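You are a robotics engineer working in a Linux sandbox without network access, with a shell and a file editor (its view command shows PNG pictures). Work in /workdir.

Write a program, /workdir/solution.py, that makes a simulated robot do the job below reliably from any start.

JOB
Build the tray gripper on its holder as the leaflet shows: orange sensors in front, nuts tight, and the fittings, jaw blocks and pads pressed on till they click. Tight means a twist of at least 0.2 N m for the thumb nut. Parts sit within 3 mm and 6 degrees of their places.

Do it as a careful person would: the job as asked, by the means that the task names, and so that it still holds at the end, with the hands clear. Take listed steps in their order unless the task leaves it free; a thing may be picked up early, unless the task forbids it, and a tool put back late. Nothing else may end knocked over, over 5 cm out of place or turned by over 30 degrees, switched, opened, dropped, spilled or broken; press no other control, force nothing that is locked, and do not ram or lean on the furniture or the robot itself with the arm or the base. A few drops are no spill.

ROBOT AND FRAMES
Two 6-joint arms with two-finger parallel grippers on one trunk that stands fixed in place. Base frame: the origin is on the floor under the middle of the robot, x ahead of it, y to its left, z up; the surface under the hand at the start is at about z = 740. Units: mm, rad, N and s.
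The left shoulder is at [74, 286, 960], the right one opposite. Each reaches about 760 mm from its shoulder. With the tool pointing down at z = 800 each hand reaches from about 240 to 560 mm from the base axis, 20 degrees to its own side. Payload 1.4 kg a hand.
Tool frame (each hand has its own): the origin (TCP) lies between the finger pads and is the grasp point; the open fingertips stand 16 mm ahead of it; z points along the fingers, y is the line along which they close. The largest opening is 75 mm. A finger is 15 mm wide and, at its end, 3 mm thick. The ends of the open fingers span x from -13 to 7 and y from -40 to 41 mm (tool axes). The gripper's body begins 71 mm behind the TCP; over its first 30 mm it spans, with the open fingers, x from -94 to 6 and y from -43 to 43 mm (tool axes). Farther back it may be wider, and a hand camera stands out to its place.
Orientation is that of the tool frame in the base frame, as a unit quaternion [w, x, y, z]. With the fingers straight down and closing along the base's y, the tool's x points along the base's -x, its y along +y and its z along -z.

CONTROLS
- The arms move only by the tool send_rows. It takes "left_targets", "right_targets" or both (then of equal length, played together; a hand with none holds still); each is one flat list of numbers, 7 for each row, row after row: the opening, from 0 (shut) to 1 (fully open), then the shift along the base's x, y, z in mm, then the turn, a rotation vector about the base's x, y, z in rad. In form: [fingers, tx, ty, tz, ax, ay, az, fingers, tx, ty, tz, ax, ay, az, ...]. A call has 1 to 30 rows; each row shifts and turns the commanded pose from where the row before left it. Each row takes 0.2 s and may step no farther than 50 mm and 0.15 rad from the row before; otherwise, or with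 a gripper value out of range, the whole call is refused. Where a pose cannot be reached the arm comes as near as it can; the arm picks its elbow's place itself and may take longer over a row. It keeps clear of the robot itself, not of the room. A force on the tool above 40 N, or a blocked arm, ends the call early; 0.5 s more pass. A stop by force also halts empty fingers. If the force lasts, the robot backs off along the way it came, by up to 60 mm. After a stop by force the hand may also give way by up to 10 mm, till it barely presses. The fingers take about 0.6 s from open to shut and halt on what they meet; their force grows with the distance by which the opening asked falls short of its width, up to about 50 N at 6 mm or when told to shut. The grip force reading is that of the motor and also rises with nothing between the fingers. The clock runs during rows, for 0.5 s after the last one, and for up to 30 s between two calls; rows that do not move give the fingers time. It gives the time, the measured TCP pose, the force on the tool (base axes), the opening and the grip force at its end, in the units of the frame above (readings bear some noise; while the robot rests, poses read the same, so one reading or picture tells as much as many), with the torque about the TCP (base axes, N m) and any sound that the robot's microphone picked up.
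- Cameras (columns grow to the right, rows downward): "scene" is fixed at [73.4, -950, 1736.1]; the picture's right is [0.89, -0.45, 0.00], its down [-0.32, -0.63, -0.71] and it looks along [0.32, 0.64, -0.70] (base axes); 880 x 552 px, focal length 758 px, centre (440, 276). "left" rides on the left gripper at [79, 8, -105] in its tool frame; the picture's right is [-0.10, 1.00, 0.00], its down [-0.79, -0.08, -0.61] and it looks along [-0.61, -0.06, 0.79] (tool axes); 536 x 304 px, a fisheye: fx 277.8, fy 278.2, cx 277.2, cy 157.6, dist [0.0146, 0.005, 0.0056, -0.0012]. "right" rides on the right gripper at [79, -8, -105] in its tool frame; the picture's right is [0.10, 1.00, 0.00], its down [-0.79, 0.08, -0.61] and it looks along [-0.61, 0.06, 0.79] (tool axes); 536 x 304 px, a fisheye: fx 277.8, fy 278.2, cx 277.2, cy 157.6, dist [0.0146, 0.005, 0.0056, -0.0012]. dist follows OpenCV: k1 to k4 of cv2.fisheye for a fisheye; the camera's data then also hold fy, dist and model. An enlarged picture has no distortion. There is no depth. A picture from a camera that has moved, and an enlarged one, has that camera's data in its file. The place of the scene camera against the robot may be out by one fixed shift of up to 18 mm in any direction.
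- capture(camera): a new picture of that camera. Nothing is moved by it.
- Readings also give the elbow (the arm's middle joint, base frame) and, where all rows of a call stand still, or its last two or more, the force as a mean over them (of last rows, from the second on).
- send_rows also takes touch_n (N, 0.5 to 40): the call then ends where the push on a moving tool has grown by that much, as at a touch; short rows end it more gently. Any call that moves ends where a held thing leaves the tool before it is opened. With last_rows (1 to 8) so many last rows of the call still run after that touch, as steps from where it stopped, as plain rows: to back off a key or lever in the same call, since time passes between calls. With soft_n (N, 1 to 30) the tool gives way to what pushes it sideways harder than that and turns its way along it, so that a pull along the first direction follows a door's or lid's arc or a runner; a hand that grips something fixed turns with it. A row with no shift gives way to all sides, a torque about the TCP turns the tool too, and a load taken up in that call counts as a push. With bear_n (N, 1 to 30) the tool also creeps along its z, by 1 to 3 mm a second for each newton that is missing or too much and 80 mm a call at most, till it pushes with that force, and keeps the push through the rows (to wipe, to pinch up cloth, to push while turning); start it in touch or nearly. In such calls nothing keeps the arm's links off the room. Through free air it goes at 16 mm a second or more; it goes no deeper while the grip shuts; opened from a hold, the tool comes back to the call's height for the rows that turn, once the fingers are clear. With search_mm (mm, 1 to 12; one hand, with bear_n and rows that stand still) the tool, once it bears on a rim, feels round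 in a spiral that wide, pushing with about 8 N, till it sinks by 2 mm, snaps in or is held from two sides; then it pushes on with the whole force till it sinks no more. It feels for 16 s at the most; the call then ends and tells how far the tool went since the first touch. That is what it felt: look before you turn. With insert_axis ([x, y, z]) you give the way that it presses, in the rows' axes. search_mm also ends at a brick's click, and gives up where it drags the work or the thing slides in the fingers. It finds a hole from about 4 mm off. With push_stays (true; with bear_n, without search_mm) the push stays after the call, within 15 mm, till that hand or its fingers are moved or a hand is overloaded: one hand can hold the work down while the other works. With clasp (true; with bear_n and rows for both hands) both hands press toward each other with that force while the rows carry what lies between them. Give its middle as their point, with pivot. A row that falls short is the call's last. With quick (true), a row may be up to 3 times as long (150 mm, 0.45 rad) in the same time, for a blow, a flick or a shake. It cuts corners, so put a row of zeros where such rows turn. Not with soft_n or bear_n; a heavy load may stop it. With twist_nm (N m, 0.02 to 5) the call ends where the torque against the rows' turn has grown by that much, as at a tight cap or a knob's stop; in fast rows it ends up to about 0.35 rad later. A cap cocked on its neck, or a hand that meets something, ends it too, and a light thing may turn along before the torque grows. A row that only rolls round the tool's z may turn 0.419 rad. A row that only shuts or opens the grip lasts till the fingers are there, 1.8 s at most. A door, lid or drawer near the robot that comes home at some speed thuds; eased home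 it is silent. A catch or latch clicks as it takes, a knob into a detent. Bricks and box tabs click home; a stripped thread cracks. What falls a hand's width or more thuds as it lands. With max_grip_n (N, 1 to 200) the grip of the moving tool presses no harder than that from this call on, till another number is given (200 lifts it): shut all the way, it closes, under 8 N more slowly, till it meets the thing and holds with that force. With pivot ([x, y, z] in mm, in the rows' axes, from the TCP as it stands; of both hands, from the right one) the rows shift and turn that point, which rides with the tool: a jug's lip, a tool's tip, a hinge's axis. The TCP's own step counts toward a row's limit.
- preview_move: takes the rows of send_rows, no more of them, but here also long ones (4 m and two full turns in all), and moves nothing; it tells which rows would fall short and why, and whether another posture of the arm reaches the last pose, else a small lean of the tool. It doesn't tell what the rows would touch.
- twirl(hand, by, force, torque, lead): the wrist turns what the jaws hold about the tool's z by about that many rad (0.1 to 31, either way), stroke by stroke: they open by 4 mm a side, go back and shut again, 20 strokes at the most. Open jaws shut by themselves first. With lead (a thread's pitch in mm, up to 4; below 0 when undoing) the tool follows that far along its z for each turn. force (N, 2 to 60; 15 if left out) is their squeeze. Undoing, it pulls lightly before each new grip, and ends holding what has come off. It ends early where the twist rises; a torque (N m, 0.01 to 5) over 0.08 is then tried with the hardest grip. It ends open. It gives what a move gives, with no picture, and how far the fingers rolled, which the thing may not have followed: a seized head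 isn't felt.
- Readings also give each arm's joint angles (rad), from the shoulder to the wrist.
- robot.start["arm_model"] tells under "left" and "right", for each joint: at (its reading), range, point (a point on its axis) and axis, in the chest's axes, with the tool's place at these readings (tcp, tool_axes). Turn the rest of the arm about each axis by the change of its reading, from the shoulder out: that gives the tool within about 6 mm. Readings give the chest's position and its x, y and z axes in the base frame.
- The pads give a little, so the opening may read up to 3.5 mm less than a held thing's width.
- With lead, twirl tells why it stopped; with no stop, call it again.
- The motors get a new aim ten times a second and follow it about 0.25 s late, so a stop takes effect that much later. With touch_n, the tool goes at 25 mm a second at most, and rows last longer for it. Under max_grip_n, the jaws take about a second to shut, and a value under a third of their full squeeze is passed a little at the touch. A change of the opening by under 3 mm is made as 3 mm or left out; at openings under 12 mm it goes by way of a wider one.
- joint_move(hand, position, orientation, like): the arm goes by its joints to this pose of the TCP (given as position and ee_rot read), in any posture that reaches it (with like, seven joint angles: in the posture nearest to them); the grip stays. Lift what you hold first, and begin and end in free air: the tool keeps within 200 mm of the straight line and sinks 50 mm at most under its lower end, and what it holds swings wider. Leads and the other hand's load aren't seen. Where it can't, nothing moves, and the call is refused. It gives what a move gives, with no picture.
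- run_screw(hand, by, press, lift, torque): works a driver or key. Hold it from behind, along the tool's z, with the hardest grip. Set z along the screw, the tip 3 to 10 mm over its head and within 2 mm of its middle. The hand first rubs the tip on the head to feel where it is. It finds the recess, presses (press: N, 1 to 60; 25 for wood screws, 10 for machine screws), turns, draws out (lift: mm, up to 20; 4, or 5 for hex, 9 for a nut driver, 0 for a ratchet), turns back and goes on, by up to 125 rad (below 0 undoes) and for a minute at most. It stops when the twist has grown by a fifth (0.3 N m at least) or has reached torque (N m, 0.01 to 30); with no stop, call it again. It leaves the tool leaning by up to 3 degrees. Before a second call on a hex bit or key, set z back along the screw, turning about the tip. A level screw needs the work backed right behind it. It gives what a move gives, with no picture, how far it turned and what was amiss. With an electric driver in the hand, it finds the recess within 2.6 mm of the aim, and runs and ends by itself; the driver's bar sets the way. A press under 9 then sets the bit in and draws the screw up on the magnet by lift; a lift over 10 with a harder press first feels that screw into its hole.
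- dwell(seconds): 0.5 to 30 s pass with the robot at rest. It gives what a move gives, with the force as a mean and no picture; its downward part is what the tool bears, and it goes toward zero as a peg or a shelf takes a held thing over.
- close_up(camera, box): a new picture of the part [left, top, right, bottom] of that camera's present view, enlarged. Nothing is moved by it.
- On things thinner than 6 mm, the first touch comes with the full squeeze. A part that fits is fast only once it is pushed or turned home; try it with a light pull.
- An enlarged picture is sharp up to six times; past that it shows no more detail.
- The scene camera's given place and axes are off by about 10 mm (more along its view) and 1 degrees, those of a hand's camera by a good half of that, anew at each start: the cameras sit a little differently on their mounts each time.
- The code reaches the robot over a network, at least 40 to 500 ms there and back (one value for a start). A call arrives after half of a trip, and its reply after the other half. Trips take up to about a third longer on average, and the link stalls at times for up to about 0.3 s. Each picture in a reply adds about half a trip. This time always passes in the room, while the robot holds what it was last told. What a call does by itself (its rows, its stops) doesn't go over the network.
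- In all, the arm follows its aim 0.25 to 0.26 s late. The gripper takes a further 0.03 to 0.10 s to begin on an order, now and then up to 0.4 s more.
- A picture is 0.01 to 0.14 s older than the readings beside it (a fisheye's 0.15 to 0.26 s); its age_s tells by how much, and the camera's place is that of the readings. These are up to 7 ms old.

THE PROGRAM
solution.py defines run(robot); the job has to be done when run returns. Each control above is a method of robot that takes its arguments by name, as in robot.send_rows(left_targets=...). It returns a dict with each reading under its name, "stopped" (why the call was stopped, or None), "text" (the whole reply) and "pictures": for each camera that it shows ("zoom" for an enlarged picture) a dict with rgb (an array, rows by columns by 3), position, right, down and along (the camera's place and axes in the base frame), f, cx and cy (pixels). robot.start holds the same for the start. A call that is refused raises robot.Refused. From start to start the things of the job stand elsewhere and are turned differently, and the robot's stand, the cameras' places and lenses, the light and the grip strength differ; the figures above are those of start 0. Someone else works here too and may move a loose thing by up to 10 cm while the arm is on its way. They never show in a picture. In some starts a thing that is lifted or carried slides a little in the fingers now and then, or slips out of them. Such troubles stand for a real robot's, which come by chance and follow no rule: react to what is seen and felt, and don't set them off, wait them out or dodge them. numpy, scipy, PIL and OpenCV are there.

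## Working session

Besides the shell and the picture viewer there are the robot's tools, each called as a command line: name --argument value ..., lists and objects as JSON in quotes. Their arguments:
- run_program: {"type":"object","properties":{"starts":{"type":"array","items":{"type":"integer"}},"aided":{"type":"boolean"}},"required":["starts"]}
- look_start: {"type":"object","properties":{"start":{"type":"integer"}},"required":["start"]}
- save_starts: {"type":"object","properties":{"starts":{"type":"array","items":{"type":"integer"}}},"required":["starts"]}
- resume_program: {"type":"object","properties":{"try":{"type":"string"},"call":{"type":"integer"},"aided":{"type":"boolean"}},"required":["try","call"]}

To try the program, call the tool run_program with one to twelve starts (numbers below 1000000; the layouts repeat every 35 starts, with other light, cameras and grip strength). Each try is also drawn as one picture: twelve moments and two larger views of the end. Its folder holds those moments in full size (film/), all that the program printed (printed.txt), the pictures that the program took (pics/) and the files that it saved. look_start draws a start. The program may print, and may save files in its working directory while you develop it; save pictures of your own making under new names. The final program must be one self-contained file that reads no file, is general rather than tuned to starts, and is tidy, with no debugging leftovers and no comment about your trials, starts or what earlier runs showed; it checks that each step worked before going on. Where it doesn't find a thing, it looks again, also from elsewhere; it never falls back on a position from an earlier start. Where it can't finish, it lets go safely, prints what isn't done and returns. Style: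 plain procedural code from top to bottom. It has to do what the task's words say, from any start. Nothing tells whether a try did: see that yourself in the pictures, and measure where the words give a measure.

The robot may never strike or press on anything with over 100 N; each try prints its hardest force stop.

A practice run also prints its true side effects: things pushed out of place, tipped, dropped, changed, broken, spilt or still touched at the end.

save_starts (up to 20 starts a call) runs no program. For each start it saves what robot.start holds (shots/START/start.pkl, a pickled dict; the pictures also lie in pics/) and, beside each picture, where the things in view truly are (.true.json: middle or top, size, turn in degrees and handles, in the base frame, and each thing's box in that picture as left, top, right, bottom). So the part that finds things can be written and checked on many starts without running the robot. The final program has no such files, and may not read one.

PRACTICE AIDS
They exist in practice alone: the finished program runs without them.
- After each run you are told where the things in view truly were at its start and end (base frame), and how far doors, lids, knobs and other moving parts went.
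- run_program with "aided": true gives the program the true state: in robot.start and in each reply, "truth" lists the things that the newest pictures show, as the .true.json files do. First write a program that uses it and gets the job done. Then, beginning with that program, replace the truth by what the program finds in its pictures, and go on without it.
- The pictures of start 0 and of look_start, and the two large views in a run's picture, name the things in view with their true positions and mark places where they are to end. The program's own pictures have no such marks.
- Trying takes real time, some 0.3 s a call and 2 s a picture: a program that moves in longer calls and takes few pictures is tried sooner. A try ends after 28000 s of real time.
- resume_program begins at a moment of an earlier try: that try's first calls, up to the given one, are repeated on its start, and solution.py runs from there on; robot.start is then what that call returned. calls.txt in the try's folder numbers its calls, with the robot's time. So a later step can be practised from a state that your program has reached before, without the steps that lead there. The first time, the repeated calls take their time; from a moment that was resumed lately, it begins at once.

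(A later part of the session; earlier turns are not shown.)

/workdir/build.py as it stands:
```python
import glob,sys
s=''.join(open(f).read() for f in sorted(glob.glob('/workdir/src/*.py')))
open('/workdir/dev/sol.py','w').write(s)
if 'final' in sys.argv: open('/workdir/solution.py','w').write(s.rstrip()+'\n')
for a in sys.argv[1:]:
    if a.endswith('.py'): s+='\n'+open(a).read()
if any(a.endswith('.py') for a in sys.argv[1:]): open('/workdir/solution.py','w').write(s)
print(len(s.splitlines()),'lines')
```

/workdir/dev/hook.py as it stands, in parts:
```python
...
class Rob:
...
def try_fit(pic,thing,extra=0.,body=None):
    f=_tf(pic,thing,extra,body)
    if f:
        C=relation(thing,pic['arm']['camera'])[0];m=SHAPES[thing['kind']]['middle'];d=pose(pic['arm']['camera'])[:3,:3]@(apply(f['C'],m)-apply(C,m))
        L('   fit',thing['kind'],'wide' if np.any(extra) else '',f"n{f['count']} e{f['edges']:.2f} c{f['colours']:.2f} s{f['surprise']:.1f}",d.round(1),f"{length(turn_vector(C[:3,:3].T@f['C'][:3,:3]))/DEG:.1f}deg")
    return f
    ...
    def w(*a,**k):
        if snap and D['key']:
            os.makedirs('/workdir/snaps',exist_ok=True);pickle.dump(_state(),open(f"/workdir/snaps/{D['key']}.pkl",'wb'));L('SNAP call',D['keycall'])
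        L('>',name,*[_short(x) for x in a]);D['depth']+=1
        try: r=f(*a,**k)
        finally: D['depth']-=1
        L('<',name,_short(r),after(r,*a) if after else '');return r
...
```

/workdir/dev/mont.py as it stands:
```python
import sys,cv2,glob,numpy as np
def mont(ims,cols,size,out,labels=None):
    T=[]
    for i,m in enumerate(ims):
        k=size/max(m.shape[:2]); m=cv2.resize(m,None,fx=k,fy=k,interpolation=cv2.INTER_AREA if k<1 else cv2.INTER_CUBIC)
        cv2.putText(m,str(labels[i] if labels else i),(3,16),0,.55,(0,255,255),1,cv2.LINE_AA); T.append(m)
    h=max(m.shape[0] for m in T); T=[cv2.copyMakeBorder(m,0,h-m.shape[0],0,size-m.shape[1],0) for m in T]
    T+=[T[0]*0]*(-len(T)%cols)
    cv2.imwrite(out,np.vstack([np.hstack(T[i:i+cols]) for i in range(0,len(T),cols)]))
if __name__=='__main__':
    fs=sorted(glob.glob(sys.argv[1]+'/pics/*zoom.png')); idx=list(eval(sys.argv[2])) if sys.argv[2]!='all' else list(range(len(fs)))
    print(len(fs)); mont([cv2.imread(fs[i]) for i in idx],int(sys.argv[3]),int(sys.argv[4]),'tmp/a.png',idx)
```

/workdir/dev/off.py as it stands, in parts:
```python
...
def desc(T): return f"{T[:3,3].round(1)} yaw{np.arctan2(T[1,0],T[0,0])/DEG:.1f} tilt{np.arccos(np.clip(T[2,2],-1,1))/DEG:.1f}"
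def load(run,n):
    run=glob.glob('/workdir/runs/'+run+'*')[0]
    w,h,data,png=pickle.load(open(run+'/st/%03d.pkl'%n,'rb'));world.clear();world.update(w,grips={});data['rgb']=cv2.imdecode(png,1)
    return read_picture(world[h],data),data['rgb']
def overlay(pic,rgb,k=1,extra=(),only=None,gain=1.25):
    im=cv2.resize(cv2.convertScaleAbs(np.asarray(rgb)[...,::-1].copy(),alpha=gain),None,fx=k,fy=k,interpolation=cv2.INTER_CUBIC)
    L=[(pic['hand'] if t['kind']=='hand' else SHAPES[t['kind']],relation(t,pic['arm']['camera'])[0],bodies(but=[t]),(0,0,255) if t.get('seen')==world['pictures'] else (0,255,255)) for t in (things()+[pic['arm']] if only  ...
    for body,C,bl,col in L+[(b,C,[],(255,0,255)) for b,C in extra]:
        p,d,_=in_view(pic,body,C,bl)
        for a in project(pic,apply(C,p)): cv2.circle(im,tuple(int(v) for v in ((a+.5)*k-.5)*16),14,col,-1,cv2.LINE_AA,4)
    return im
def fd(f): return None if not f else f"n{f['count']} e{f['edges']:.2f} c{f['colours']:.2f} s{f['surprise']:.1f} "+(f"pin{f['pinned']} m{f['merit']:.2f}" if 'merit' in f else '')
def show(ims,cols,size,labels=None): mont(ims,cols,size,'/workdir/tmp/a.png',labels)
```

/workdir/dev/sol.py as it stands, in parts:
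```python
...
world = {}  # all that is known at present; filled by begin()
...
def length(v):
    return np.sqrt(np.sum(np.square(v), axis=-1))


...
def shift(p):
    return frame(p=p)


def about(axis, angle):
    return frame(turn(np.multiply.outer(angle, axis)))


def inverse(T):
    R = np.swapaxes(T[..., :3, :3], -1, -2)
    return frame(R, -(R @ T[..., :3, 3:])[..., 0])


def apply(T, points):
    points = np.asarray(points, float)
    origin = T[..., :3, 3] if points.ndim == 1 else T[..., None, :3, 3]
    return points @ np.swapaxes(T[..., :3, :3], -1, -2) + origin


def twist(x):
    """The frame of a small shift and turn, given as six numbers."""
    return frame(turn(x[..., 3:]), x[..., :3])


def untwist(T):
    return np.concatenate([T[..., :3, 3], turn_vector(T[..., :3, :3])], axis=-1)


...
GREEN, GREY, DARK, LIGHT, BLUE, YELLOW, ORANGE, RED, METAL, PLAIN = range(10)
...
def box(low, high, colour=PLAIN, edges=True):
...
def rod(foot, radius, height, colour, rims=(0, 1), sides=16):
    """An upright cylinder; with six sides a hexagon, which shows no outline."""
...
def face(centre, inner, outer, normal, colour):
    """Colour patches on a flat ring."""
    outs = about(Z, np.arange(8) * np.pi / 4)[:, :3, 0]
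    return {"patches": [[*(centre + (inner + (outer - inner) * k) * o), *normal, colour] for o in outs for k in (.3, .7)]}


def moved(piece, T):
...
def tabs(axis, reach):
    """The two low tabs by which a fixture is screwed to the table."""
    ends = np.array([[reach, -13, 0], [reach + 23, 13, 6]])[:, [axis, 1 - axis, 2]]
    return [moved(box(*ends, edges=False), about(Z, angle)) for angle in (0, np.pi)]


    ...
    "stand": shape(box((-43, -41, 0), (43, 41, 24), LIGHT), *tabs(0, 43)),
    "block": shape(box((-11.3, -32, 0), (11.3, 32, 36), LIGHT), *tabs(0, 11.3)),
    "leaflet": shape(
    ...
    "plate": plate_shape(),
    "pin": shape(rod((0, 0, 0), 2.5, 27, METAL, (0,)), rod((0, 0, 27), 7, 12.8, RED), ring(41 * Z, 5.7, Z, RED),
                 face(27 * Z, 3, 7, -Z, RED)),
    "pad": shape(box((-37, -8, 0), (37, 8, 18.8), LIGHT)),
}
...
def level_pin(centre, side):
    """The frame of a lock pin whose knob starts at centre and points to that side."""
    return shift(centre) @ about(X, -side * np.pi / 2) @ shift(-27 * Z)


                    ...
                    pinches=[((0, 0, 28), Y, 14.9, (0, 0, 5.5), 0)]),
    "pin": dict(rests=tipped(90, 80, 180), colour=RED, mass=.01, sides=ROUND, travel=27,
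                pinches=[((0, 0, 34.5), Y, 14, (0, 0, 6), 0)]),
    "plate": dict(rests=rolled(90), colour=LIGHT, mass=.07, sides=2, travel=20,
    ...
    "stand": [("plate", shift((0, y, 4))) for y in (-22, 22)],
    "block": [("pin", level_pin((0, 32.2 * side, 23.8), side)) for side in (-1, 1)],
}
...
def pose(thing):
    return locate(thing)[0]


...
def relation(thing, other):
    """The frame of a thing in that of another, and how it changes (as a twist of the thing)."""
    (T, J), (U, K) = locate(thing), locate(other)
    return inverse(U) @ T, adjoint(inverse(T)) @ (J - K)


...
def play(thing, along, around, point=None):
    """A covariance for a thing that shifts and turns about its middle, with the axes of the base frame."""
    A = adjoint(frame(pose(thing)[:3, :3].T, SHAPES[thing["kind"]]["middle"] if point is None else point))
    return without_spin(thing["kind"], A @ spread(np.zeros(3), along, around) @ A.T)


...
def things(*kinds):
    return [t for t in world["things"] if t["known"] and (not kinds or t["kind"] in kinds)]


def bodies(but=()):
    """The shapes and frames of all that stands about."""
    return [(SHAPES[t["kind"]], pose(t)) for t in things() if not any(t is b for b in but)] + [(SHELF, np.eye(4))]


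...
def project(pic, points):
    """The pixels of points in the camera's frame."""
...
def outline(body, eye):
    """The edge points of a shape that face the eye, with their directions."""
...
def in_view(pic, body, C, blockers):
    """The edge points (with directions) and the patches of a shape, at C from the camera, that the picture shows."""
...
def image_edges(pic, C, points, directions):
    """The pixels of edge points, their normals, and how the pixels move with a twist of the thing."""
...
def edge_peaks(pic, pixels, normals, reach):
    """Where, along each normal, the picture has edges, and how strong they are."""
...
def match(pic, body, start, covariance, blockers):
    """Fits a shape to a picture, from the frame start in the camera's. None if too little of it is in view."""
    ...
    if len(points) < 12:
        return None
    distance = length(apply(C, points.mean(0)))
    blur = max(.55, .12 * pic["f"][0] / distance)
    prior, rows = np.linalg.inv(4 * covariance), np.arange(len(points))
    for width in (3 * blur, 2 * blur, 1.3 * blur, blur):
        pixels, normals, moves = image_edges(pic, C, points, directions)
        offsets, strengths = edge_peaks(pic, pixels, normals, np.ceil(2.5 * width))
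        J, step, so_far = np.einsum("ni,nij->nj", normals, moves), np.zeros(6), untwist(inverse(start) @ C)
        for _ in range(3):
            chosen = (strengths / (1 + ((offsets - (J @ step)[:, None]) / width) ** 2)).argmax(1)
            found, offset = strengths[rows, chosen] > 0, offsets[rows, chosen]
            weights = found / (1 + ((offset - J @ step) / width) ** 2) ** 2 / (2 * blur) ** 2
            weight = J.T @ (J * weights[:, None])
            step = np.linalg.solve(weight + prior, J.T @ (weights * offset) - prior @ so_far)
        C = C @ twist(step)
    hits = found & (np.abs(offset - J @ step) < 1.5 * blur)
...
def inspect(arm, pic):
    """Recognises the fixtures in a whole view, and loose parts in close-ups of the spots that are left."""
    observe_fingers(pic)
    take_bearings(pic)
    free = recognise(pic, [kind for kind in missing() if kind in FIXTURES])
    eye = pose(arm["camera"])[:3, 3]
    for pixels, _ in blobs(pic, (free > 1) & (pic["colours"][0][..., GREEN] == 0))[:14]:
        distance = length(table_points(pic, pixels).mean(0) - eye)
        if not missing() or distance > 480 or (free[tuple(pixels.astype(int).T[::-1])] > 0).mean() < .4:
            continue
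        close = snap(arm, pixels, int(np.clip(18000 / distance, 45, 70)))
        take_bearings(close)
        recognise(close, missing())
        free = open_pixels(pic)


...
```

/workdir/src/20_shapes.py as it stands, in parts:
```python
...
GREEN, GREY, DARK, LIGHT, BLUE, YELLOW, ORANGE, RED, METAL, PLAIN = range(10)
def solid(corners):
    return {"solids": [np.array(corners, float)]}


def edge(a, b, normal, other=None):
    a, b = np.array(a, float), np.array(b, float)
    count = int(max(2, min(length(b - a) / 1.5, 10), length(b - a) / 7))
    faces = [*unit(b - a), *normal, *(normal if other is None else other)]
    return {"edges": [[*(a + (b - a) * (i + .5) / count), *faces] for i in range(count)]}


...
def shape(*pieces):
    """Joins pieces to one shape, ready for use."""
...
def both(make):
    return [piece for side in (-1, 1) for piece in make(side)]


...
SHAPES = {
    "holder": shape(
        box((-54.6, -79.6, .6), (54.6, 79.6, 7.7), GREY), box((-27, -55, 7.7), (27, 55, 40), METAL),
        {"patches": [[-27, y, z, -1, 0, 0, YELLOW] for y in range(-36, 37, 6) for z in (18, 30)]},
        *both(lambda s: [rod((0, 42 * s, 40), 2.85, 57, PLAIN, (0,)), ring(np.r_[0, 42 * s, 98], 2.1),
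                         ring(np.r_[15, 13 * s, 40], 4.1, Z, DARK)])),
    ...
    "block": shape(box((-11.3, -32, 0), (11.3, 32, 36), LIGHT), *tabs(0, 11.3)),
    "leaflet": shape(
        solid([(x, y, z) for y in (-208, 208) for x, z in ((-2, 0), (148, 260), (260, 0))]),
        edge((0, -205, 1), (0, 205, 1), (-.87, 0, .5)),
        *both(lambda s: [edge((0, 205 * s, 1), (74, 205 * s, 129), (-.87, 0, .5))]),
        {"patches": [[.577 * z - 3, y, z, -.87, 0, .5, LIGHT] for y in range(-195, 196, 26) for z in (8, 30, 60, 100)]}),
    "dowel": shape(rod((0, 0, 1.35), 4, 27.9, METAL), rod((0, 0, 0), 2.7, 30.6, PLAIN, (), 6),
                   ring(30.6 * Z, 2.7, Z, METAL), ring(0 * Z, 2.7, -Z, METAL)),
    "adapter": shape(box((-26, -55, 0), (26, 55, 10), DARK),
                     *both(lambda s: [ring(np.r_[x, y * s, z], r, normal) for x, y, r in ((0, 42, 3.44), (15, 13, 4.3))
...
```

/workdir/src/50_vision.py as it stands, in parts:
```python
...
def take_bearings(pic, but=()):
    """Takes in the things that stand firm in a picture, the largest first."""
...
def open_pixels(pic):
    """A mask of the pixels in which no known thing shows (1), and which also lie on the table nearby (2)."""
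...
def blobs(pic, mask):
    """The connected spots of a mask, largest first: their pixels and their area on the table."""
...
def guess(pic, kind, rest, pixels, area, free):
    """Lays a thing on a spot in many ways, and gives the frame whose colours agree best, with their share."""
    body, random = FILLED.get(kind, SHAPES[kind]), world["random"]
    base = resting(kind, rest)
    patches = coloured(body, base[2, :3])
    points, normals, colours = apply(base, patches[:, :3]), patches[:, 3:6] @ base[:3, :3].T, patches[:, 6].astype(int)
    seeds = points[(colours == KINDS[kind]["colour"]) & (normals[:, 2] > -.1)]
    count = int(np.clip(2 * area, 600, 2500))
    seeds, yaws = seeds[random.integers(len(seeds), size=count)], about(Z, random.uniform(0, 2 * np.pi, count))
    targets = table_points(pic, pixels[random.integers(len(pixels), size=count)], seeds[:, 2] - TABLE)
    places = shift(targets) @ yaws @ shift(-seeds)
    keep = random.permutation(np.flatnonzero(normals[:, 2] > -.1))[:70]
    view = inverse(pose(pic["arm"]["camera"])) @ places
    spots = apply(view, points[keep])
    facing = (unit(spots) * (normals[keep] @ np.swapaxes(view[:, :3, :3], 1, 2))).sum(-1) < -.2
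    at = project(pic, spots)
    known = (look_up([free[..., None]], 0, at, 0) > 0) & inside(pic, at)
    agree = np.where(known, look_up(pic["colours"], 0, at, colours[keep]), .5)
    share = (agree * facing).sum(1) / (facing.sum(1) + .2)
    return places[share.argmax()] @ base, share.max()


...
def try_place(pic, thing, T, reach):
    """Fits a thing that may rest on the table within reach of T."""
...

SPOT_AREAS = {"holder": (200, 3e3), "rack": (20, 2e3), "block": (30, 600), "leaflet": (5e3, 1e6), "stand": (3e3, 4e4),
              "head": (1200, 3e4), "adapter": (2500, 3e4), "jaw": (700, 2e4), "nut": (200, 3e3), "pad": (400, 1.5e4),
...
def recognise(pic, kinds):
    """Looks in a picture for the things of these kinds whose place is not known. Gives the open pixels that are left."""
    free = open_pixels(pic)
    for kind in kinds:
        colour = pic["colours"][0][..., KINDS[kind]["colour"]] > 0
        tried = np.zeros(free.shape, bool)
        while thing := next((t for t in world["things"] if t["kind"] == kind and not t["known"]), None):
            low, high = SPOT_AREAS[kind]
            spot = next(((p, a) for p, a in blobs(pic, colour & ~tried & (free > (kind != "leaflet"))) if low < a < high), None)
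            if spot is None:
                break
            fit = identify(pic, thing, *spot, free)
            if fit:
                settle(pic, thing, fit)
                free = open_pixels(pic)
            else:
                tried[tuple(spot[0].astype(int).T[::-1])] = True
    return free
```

View /workdir/tmp/a.png

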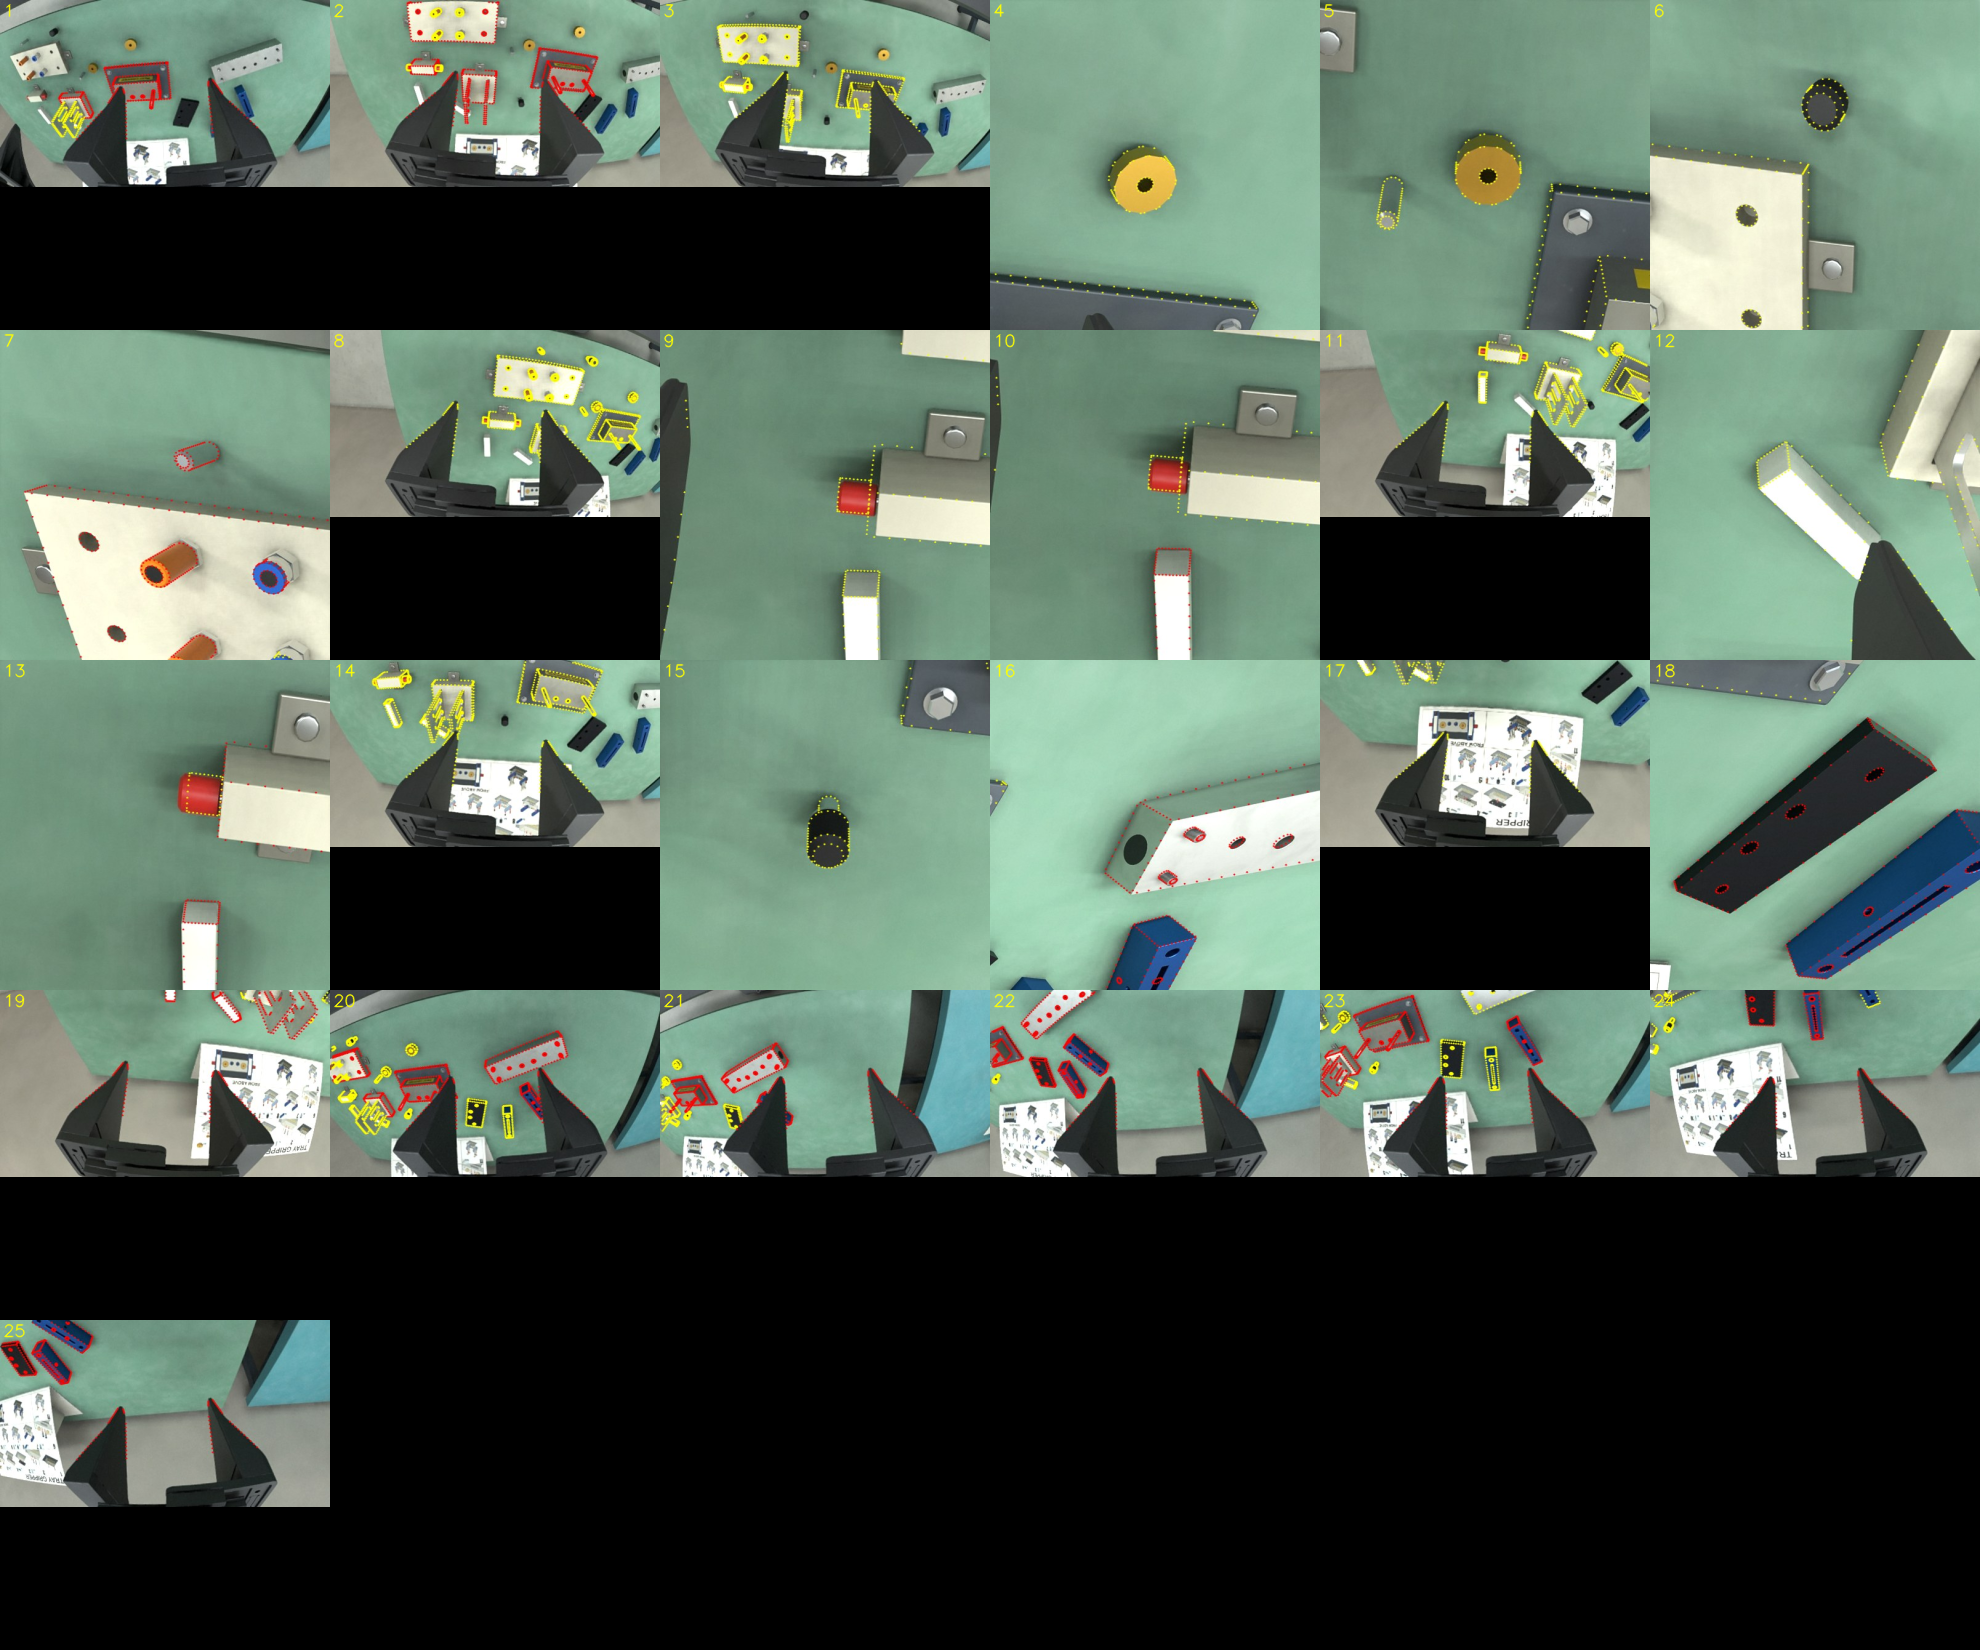

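```bash
cd /workdir; python3 - <<'EOF'
p='src/20_shapes.py';s=open(p).read()
old=s[s.index('    "leaflet": shape('):s.index('    "dowel": shape(')]
new='''    "leaflet": shape(
        solid([(x, y, z) for y in (-204, 204) for x, z in ((0, 0), (150, 260), (260, 0))]),
        edge((0, -204, 1), (0, 204, 1), (-.87, 0, .5)),
        *both(lambda s: [edge((0, 204 * s, 1), (60, 204 * s, 105), (-.87, 0, .5))]),
        {"patches": [[.577 * z - 1, y, z, -.87, 0, .5, LIGHT] for y in range(-195, 196, 26) for z in (7, 40)]
         + [[-10, y, 0, *Z, GREEN] for y in range(-195, 196, 18)]
         + [[x, y, 0, *Z, GREEN] for y in (-218, 218) for x in range(0, 30, 6)]}),
'''
s=s.replace(old,new);open(p,'w').write(s)
p='src/50_vision.py';s=open(p).read()
s=s.replace('''    seeds, yaws = seeds[random.integers(len(seeds), size=count)], about(Z, random.uniform(0, 2 * np.pi, count))
''','''    seeds = seeds[random.integers(len(seeds), size=count)]
    yaws = about(Z, random.uniform(-1, 1, count) * (.3 if kind == "leaflet" else np.pi))
''')
s=s.replace('''(free > (kind != "leaflet"))''','''(free > 1)''').replace('''"leaflet": (5e3, 1e6)''','''"leaflet": (4e3, 1e6)''')
open(p,'w').write(s)
EOF
python3 build.py; cd dev; cat > t1.py <<'EOF'
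from off import *
ims=[]
for run,n in (('007_start0',14),('007_start0',17),('007_start0',11),('007_start0',24),('007_start0',3),('007_start0',8)):
    pic,rgb=load(run,n);take_bearings(pic);free=open_pixels(pic);H=pose(things('holder')[0])
    t=[t for t in world['things'] if t['kind']=='leaflet'][0]
    B=blobs(pic,(pic['colours'][0][...,LIGHT]>0)&(free>1));print(n,[(len(p),round(a)) for p,a in B[:3]])
    f=None
    if B:
      T,share=guess(pic,'leaflet',np.eye(4),*B[0],free);print(desc(T),share)
      f=try_place(pic,t,T,20);print(fd(f),f and desc(inverse(H)@pose(pic['arm']['camera'])@f['C']))
    T0=H@shift((240,-114,0));f0=try_place(pic,t,T0,20);print(' ref',fd(f0),f0 and desc(inverse(H)@pose(pic['arm']['camera'])@f0['C']))
    ims.append(overlay(pic,rgb,1.2,[(SHAPES['leaflet'],x['C']) for x in (f,f0) if x],[]))
show(ims,3,640)
EOF
python3 t1.py
```

```text
1459 lines
14 [(3599, 12635), (1113, 3474)]
[ 689.2 -209.9  740. ] yaw3.8 tilt0.0 0.794392523364486
n45 e0.80 c0.95 s0.7 pinTrue m1.30 [ 262.4 -143.1   -0. ] yaw2.1 tilt0.0
 ref n35 e1.00 c0.97 s0.3 pinFalse m1.50 [ 261.4 -118.3   -0. ] yaw2.1 tilt0.0
17 [(13337, 36178)]
[690.5 -89.9 740. ] yaw0.8 tilt0.0 0.9190031152647975
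n90 e0.83 c0.88 s2.0 pinTrue m1.31 [263.1 -68.8  -0.8] yaw2.0 tilt0.1
 ref n92 e0.97 c0.89 s24.2 pinTrue m1.46 [254.8 -89.4   6.8] yaw2.7 tilt0.4
11 [(834, 3087), (520, 1183), (28, 115)]
[ 681.  -136.7  740. ] yaw2.3 tilt0.0 0.8255451713395638
n78 e1.00 c0.94 s18.3 pinTrue m1.51 [251.6 -90.6   5.9] yaw4.7 tilt1.4
 ref n78 e1.00 c0.94 s20.6 pinTrue m1.51 [251.8 -90.6   5.7] yaw4.7 tilt1.4
24 [(6228, 18757)]
[ 683.4 -133.   740. ] yaw1.6 tilt0.0 0.9501557632398754
n92 e1.00 c0.94 s14.2 pinTrue m1.51 [254.4 -78.6   3.8] yaw0.8 tilt1.4
 ref n92 e1.00 c0.94 s18.7 pinTrue m1.51 [254.3 -78.5   3.9] yaw0.8 tilt1.4
3 [(898, 3461), (304, 1126), (47, 93)]
[338.4 321.4 740. ] yaw16.2 tilt0.0 0.6931464174454829
n49 e0.78 c0.74 s0.6 pinTrue m1.17 [-100.1  388.8   -0.1] yaw19.9 tilt0.0
 ref n44 e1.00 c1.00 s0.3 pinFalse m1.52 [ 261.4 -118.7    0. ] yaw2.2 tilt0.0
8 [(462, 1600), (442, 1318), (7, 17)]
[ 567.5 -158.8  740. ] yaw-15.5 tilt0.0 0.6230529595015576
n41 e0.88 c0.92 s16.3 pinTrue m1.36 [246.7 -91.8   0.2] yaw6.0 tilt0.1
 ref n40 e0.93 c0.88 s3.5 pinTrue m1.39 [247.1 -91.5  -0. ] yaw6.1 tilt0.2
```

```bash
cd /workdir; python3 - <<'EOF'
p='src/20_shapes.py';s=open(p).read()
old=s[s.index('    "leaflet": shape('):s.index('    "dowel": shape(')]
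new='''    "leaflet": shape(
        solid([(x, y, z) for y in (-210, 210) for x, z in ((0, 0), (0, 5), (149, 262), (260, 0))]),
        edge((0, -210, 5), (0, 210, 5), (-.87, 0, .5)),
        *both(lambda s: [edge((0, 210 * s, 5), (58, 210 * s, 105), (-.87, 0, .5))]),
        {"patches": [[.577 * z - 4, y, z, -.87, 0, .5, LIGHT] for y in range(-195, 196, 26) for z in (11, 40)]
         + [[-10, y, 0, *Z, GREEN] for y in range(-195, 196, 18)]
         + [[x, y, 0, *Z, GREEN] for y in (-224, 224) for x in range(0, 30, 6)]}),
'''
s=s.replace(old,new);open(p,'w').write(s)
EOF
python3 build.py; cd dev; cat > t1.py <<'EOF'
from off import *
ims=[]
for run,n in (('007_start0',9),('007_start0',13)):
    pic,rgb=load(run,n)
    b=things('block')[0];f=try_fit(pic,b,play(b,(3,3,1),1));print(fd(f))
    ex=[(SHAPES['block'],f['C'])]
    for t in things('pin'):
        f=try_fit(pic,t,play(t,(3,3,1),1));print(fd(f))
        if f: ex.append((SHAPES['pin'],f['C']));print(desc(inverse(ex[0][1])@f['C']))
    ims.append(overlay(pic,rgb,2,ex,[])[250:800,450:1072])
show(ims,2,800)
EOF
python3 t1.py
```

```text
1459 lines
n38 e0.87 c1.00 s5.3 
None
n22 e0.45 c1.00 s0.5 
[-1.7  8.8 25.3] yaw-0.4 tilt91.1
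n36 e0.75 c1.00 s0.7 
None
n25 e0.56 c1.00 s0.5 
[-0.6  5.1 23.4] yaw-0.2 tilt90.8
```

View /workdir/tmp/a.png

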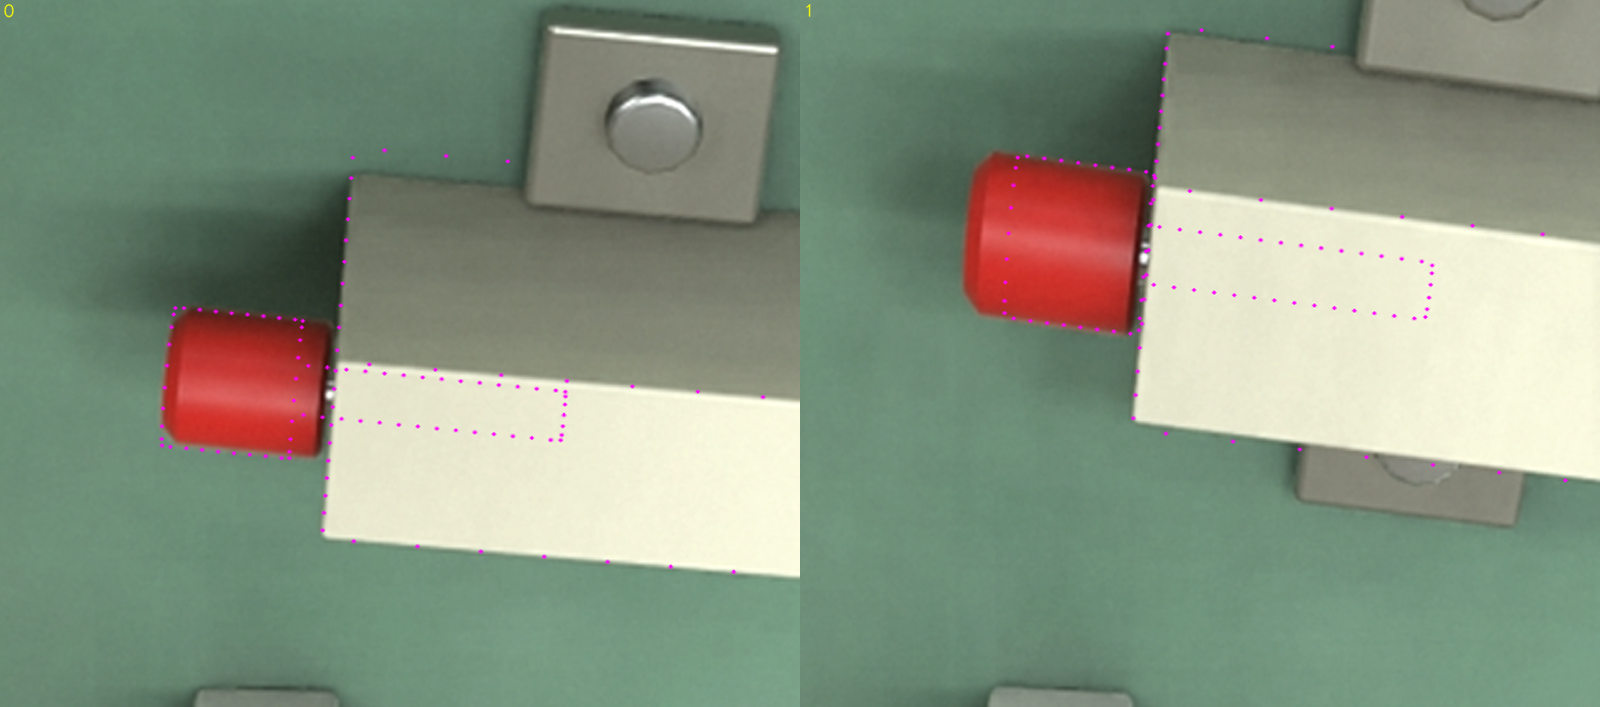

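```bash
cd /workdir; python3 - <<'EOF'
import json,glob
S={}
for f in glob.glob('shots/*/pics/*.true.json'):
    for t in json.load(open(f))['things']:
        if t['tilt']<5 or t['name']=='lock pin': S.setdefault(t['name'],set()).add((tuple(t['size']),t['centre'][2]))
for k,v in S.items(): print(k,sorted(v)[:4])
print(t)
EOF
cd dev; cat > dim.py <<'EOF'
# bundle-adjust shape dimensions on saved pictures: fit_dims(make,p0,[(run,n,kind,idx)...])
from off import *
from scipy.optimize import least_squares
def fit_dims(make,p0,views,sig=2.,wide=((2,2,1),1),draw=True):
    V=[];p=np.array(p0,float)
    for run,n,kind,i in views:
        pic,rgb=load(run,n);take_bearings(pic);t=things(kind)[i];C=relation(t,pic['arm']['camera'])[0]
        f=match(pic,make(p),C,play(t,*wide),bodies(but=[t]))
        if f: V.append(dict(pic=pic,rgb=rgb,C=f['C'],w=dict(world),bl=bodies(but=[t]),cov=play(t,*wide),C0=C))
    for width in (6,4,3,2,1.5,1):
        rows=[];
        for vi,v in enumerate(V):
            world.clear();world.update(v['w']);pic=v['pic'];b=make(p);eye=inverse(v['C'])[:3,3]
            allp,alld=outline(b,eye);pts,d,_=in_view(pic,b,v['C'],v['bl'])
            idx=[np.argmin(length(allp-q)+length(alld-e)) for q,e in zip(pts,d)]
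            px,nrm,mv=image_edges(pic,v['C'],pts,d);off,st=edge_peaks(pic,px,nrm,np.ceil(2.5*width))
            ch=(st/(1+(off/width)**2)).argmax(1);r=np.arange(len(pts));o=off[r,ch];w=(st[r,ch]>0)/(1+(o/width)**2)
            J=np.zeros((len(pts),len(p)+6*len(V)));J[:,len(p)+6*vi:len(p)+6*vi+6]=np.einsum('ni,nij->nj',nrm,mv)
            for k in range(len(p)):
                q=p.copy();q[k]+=1e-3;a2=outline(make(q),eye)[0]
                if len(a2)==len(allp): J[:,k]=((project(pic,apply(v['C'],a2[idx]))-px)*nrm).sum(1)/1e-3
            rows.append((J*w[:,None],o*w));v['res']=np.median(np.abs(o))
        J=np.vstack([a for a,_ in rows]);o=np.concatenate([a for _,a in rows]);A=J.T@J;g=J.T@o
        A[:len(p),:len(p)]+=np.eye(len(p))/sig**2;g[:len(p)]-=(p-p0)/sig**2
        for vi,v in enumerate(V):
            s=slice(len(p)+6*vi,len(p)+6*vi+6);Pi=np.linalg.inv(v['cov']+1e-8*np.eye(6));A[s,s]+=Pi;g[s]-=Pi@untwist(inverse(v['C0'])@v['C'])
        x=np.linalg.solve(A,g);p=p+x[:len(p)]
        for vi,v in enumerate(V): v['C']=v['C']@twist(x[len(p)+6*vi:len(p)+6*vi+6])
    print('dims',p,'+-',np.sqrt(np.diag(np.linalg.inv(A))[:len(p)]),'res',[round(v['res'],2) for v in V])
    ims=[]
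    for v in V: world.clear();world.update(v['w']);ims.append(overlay(v['pic'],v['rgb'],1,[(make(p),v['C'])],[]))
    if draw: show(ims,4,480)
    return p
EOF
grep -E "PIC|fit block" ../runs/007_start9/log.txt | grep -B1 "fit block" | grep PIC | tr '\n' ';'
```

```text
adapter plate [((110.0, 52.0, 10.0), 745.0)]
gripper head [((180.0, 52.0, 41.0), 760.0)]
dowel pin [((8.0, 8.0, 31.0), 755.0)]
finger plate [((4.0, 64.0, 110.0), 799.0)]
lock pin [((14.0, 14.0, 41.0), 764.0)]
tray sensor [((16.0, 14.0, 47.0), 768.0)]
rubber buffer [((16.0, 16.0, 33.0), 756.0), ((16.0, 16.0, 33.0), 757.0), ((16.0, 16.0, 33.0), 760.0)]
thumb nut [((26.0, 26.0, 15.0), 747.0)]
air fitting [((17.0, 15.0, 34.0), 763.0)]
finger pad [((16.0, 74.0, 19.0), 749.0)]
jaw block [((24.0, 116.0, 32.0), 756.0)]
{'name': 'finger pad', 'centre': [573.0, -185.0, 749.0], 'size': [16.0, 74.0, 19.0], 'yaw': 104.0, 'tilt': 0, 'foot_top_z': [740.0, 759.0], 'box': [77, 184, 100, 210]}
   1.3 c0  PIC 2 r fish;  10.7 c3   PIC 3 r fish;  23.8 c8   PIC 7 r fish;  28.4 c10   PIC 9 r zoom f1622;  32.9 c12   PIC 10 r fish;  35.4 c13   PIC 11 r zoom f1185;  40.8 c15   PIC 12 r fish;
```

```bash
cd /workdir; python3 - <<'EOF'
p='src/20_shapes.py';s=open(p).read()
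old=s[s.index('    "pin": shape('):s.index('    "pad": shape(')]
new='''    "pin": shape(rod((0, 0, 1), 2.5, 24, METAL, (0,)), rod((0, 0, 0), 1.6, 1, PLAIN, (), 6),
                 rod((0, 0, 25), 7, 14.4, RED, (0,)), rod((0, 0, 39.4), 5.5, 1.6, RED, (1,), 6),
                 face(41 * Z, 0, 5.5, Z, RED), face(25 * Z, 3, 7, -Z, RED)),
'''
s=s.replace(old,new).replace('box((-11.3, -32, 0), (11.3, 32, 36), LIGHT), *tabs(0, 11.3)','box((-12, -30, 0), (12, 30, 33), LIGHT), *tabs(0, 12)');open(p,'w').write(s)
p='src/25_parts.py';s=open(p).read()
s=s.replace('shift(-27 * Z)','shift(-25 * Z)').replace('travel=27,\n                pinches=[((0, 0, 34.5), Y, 14, (0, 0, 6), 0)]','travel=25,\n                pinches=[((0, 0, 33), Y, 14, (0, 0, 6.5), 0)]').replace('(0, 32.2 * side, 23.8)','(0, 30.7 * side, 24)')
open(p,'w').write(s)
EOF
python3 build.py; cd dev; cat > t1.py <<'EOF'
from dim import *
mk=lambda p: shape(box((-p[0],-p[1],0),(p[0],p[1],p[2]),LIGHT),*tabs(0,12),*[moved(SHAPES['pin'],level_pin((0,p[3]*s,p[4]),s)) for s in(-1,1)])
import sol
_b=sol.bodies
import dim
dim.bodies=lambda but=():_b(list(but)+things('pin'))
fit_dims(mk,[12,30,33,30.7,24],[('007_start0',n,'block',0) for n in (9,10,13,2,8,11)]+[('007_start9',n,'block',0) for n in (9,11)],wide=((3,3,.5),1))
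EOF
python3 t1.py
```

```text
1460 linesTraceback (most recent call last):
  File "/workdir/dev/t1.py", line 7, in <module>
    fit_dims(mk,[12,30,33,30.7,24],[('007_start0',n,'block',0) for n in (9,10,13,2,8,11)]+[('007_start9',n,'block',0) for n in (9,11)],wide=((3,3,.5),1))
    ~~~~~~~~^^^^^^^^^^^^^^^^^^^^^^^^^^^^^^^^^^^^^^^^^^^^^^^^^^^^^^^^^^^^^^^^^^^^^^^^^^^^^^^^^^^^^^^^^^^^^^^^^^^^^^^^^^^^^^^^^^^^^^^^^^^^^^^^^^^^^^^^^^^^^
  File "/workdir/dev/dim.py", line 7, in fit_dims
    pic,rgb=load(run,n);take_bearings(pic);t=things(kind)[i];C=relation(t,pic['arm']['camera'])[0]
                                             ~~~~~~~~~~~~^^^
IndexError: list index out of range
```

```bash
cd /workdir/dev; sed -i 's/(9,10,13,2,8,11)/(9,10,13,8,11)/' t1.py; python3 t1.py
```

```text
dims [10.98 30.02 34.07 30.83 23.49] +- [0.05 0.13 0.32 0.13 0.28] res [np.float64(0.38), np.float64(0.35), np.float64(0.26), np.float64(0.14), np.float64(0.23), np.float64(0.25), np.float64(0.29)]
```

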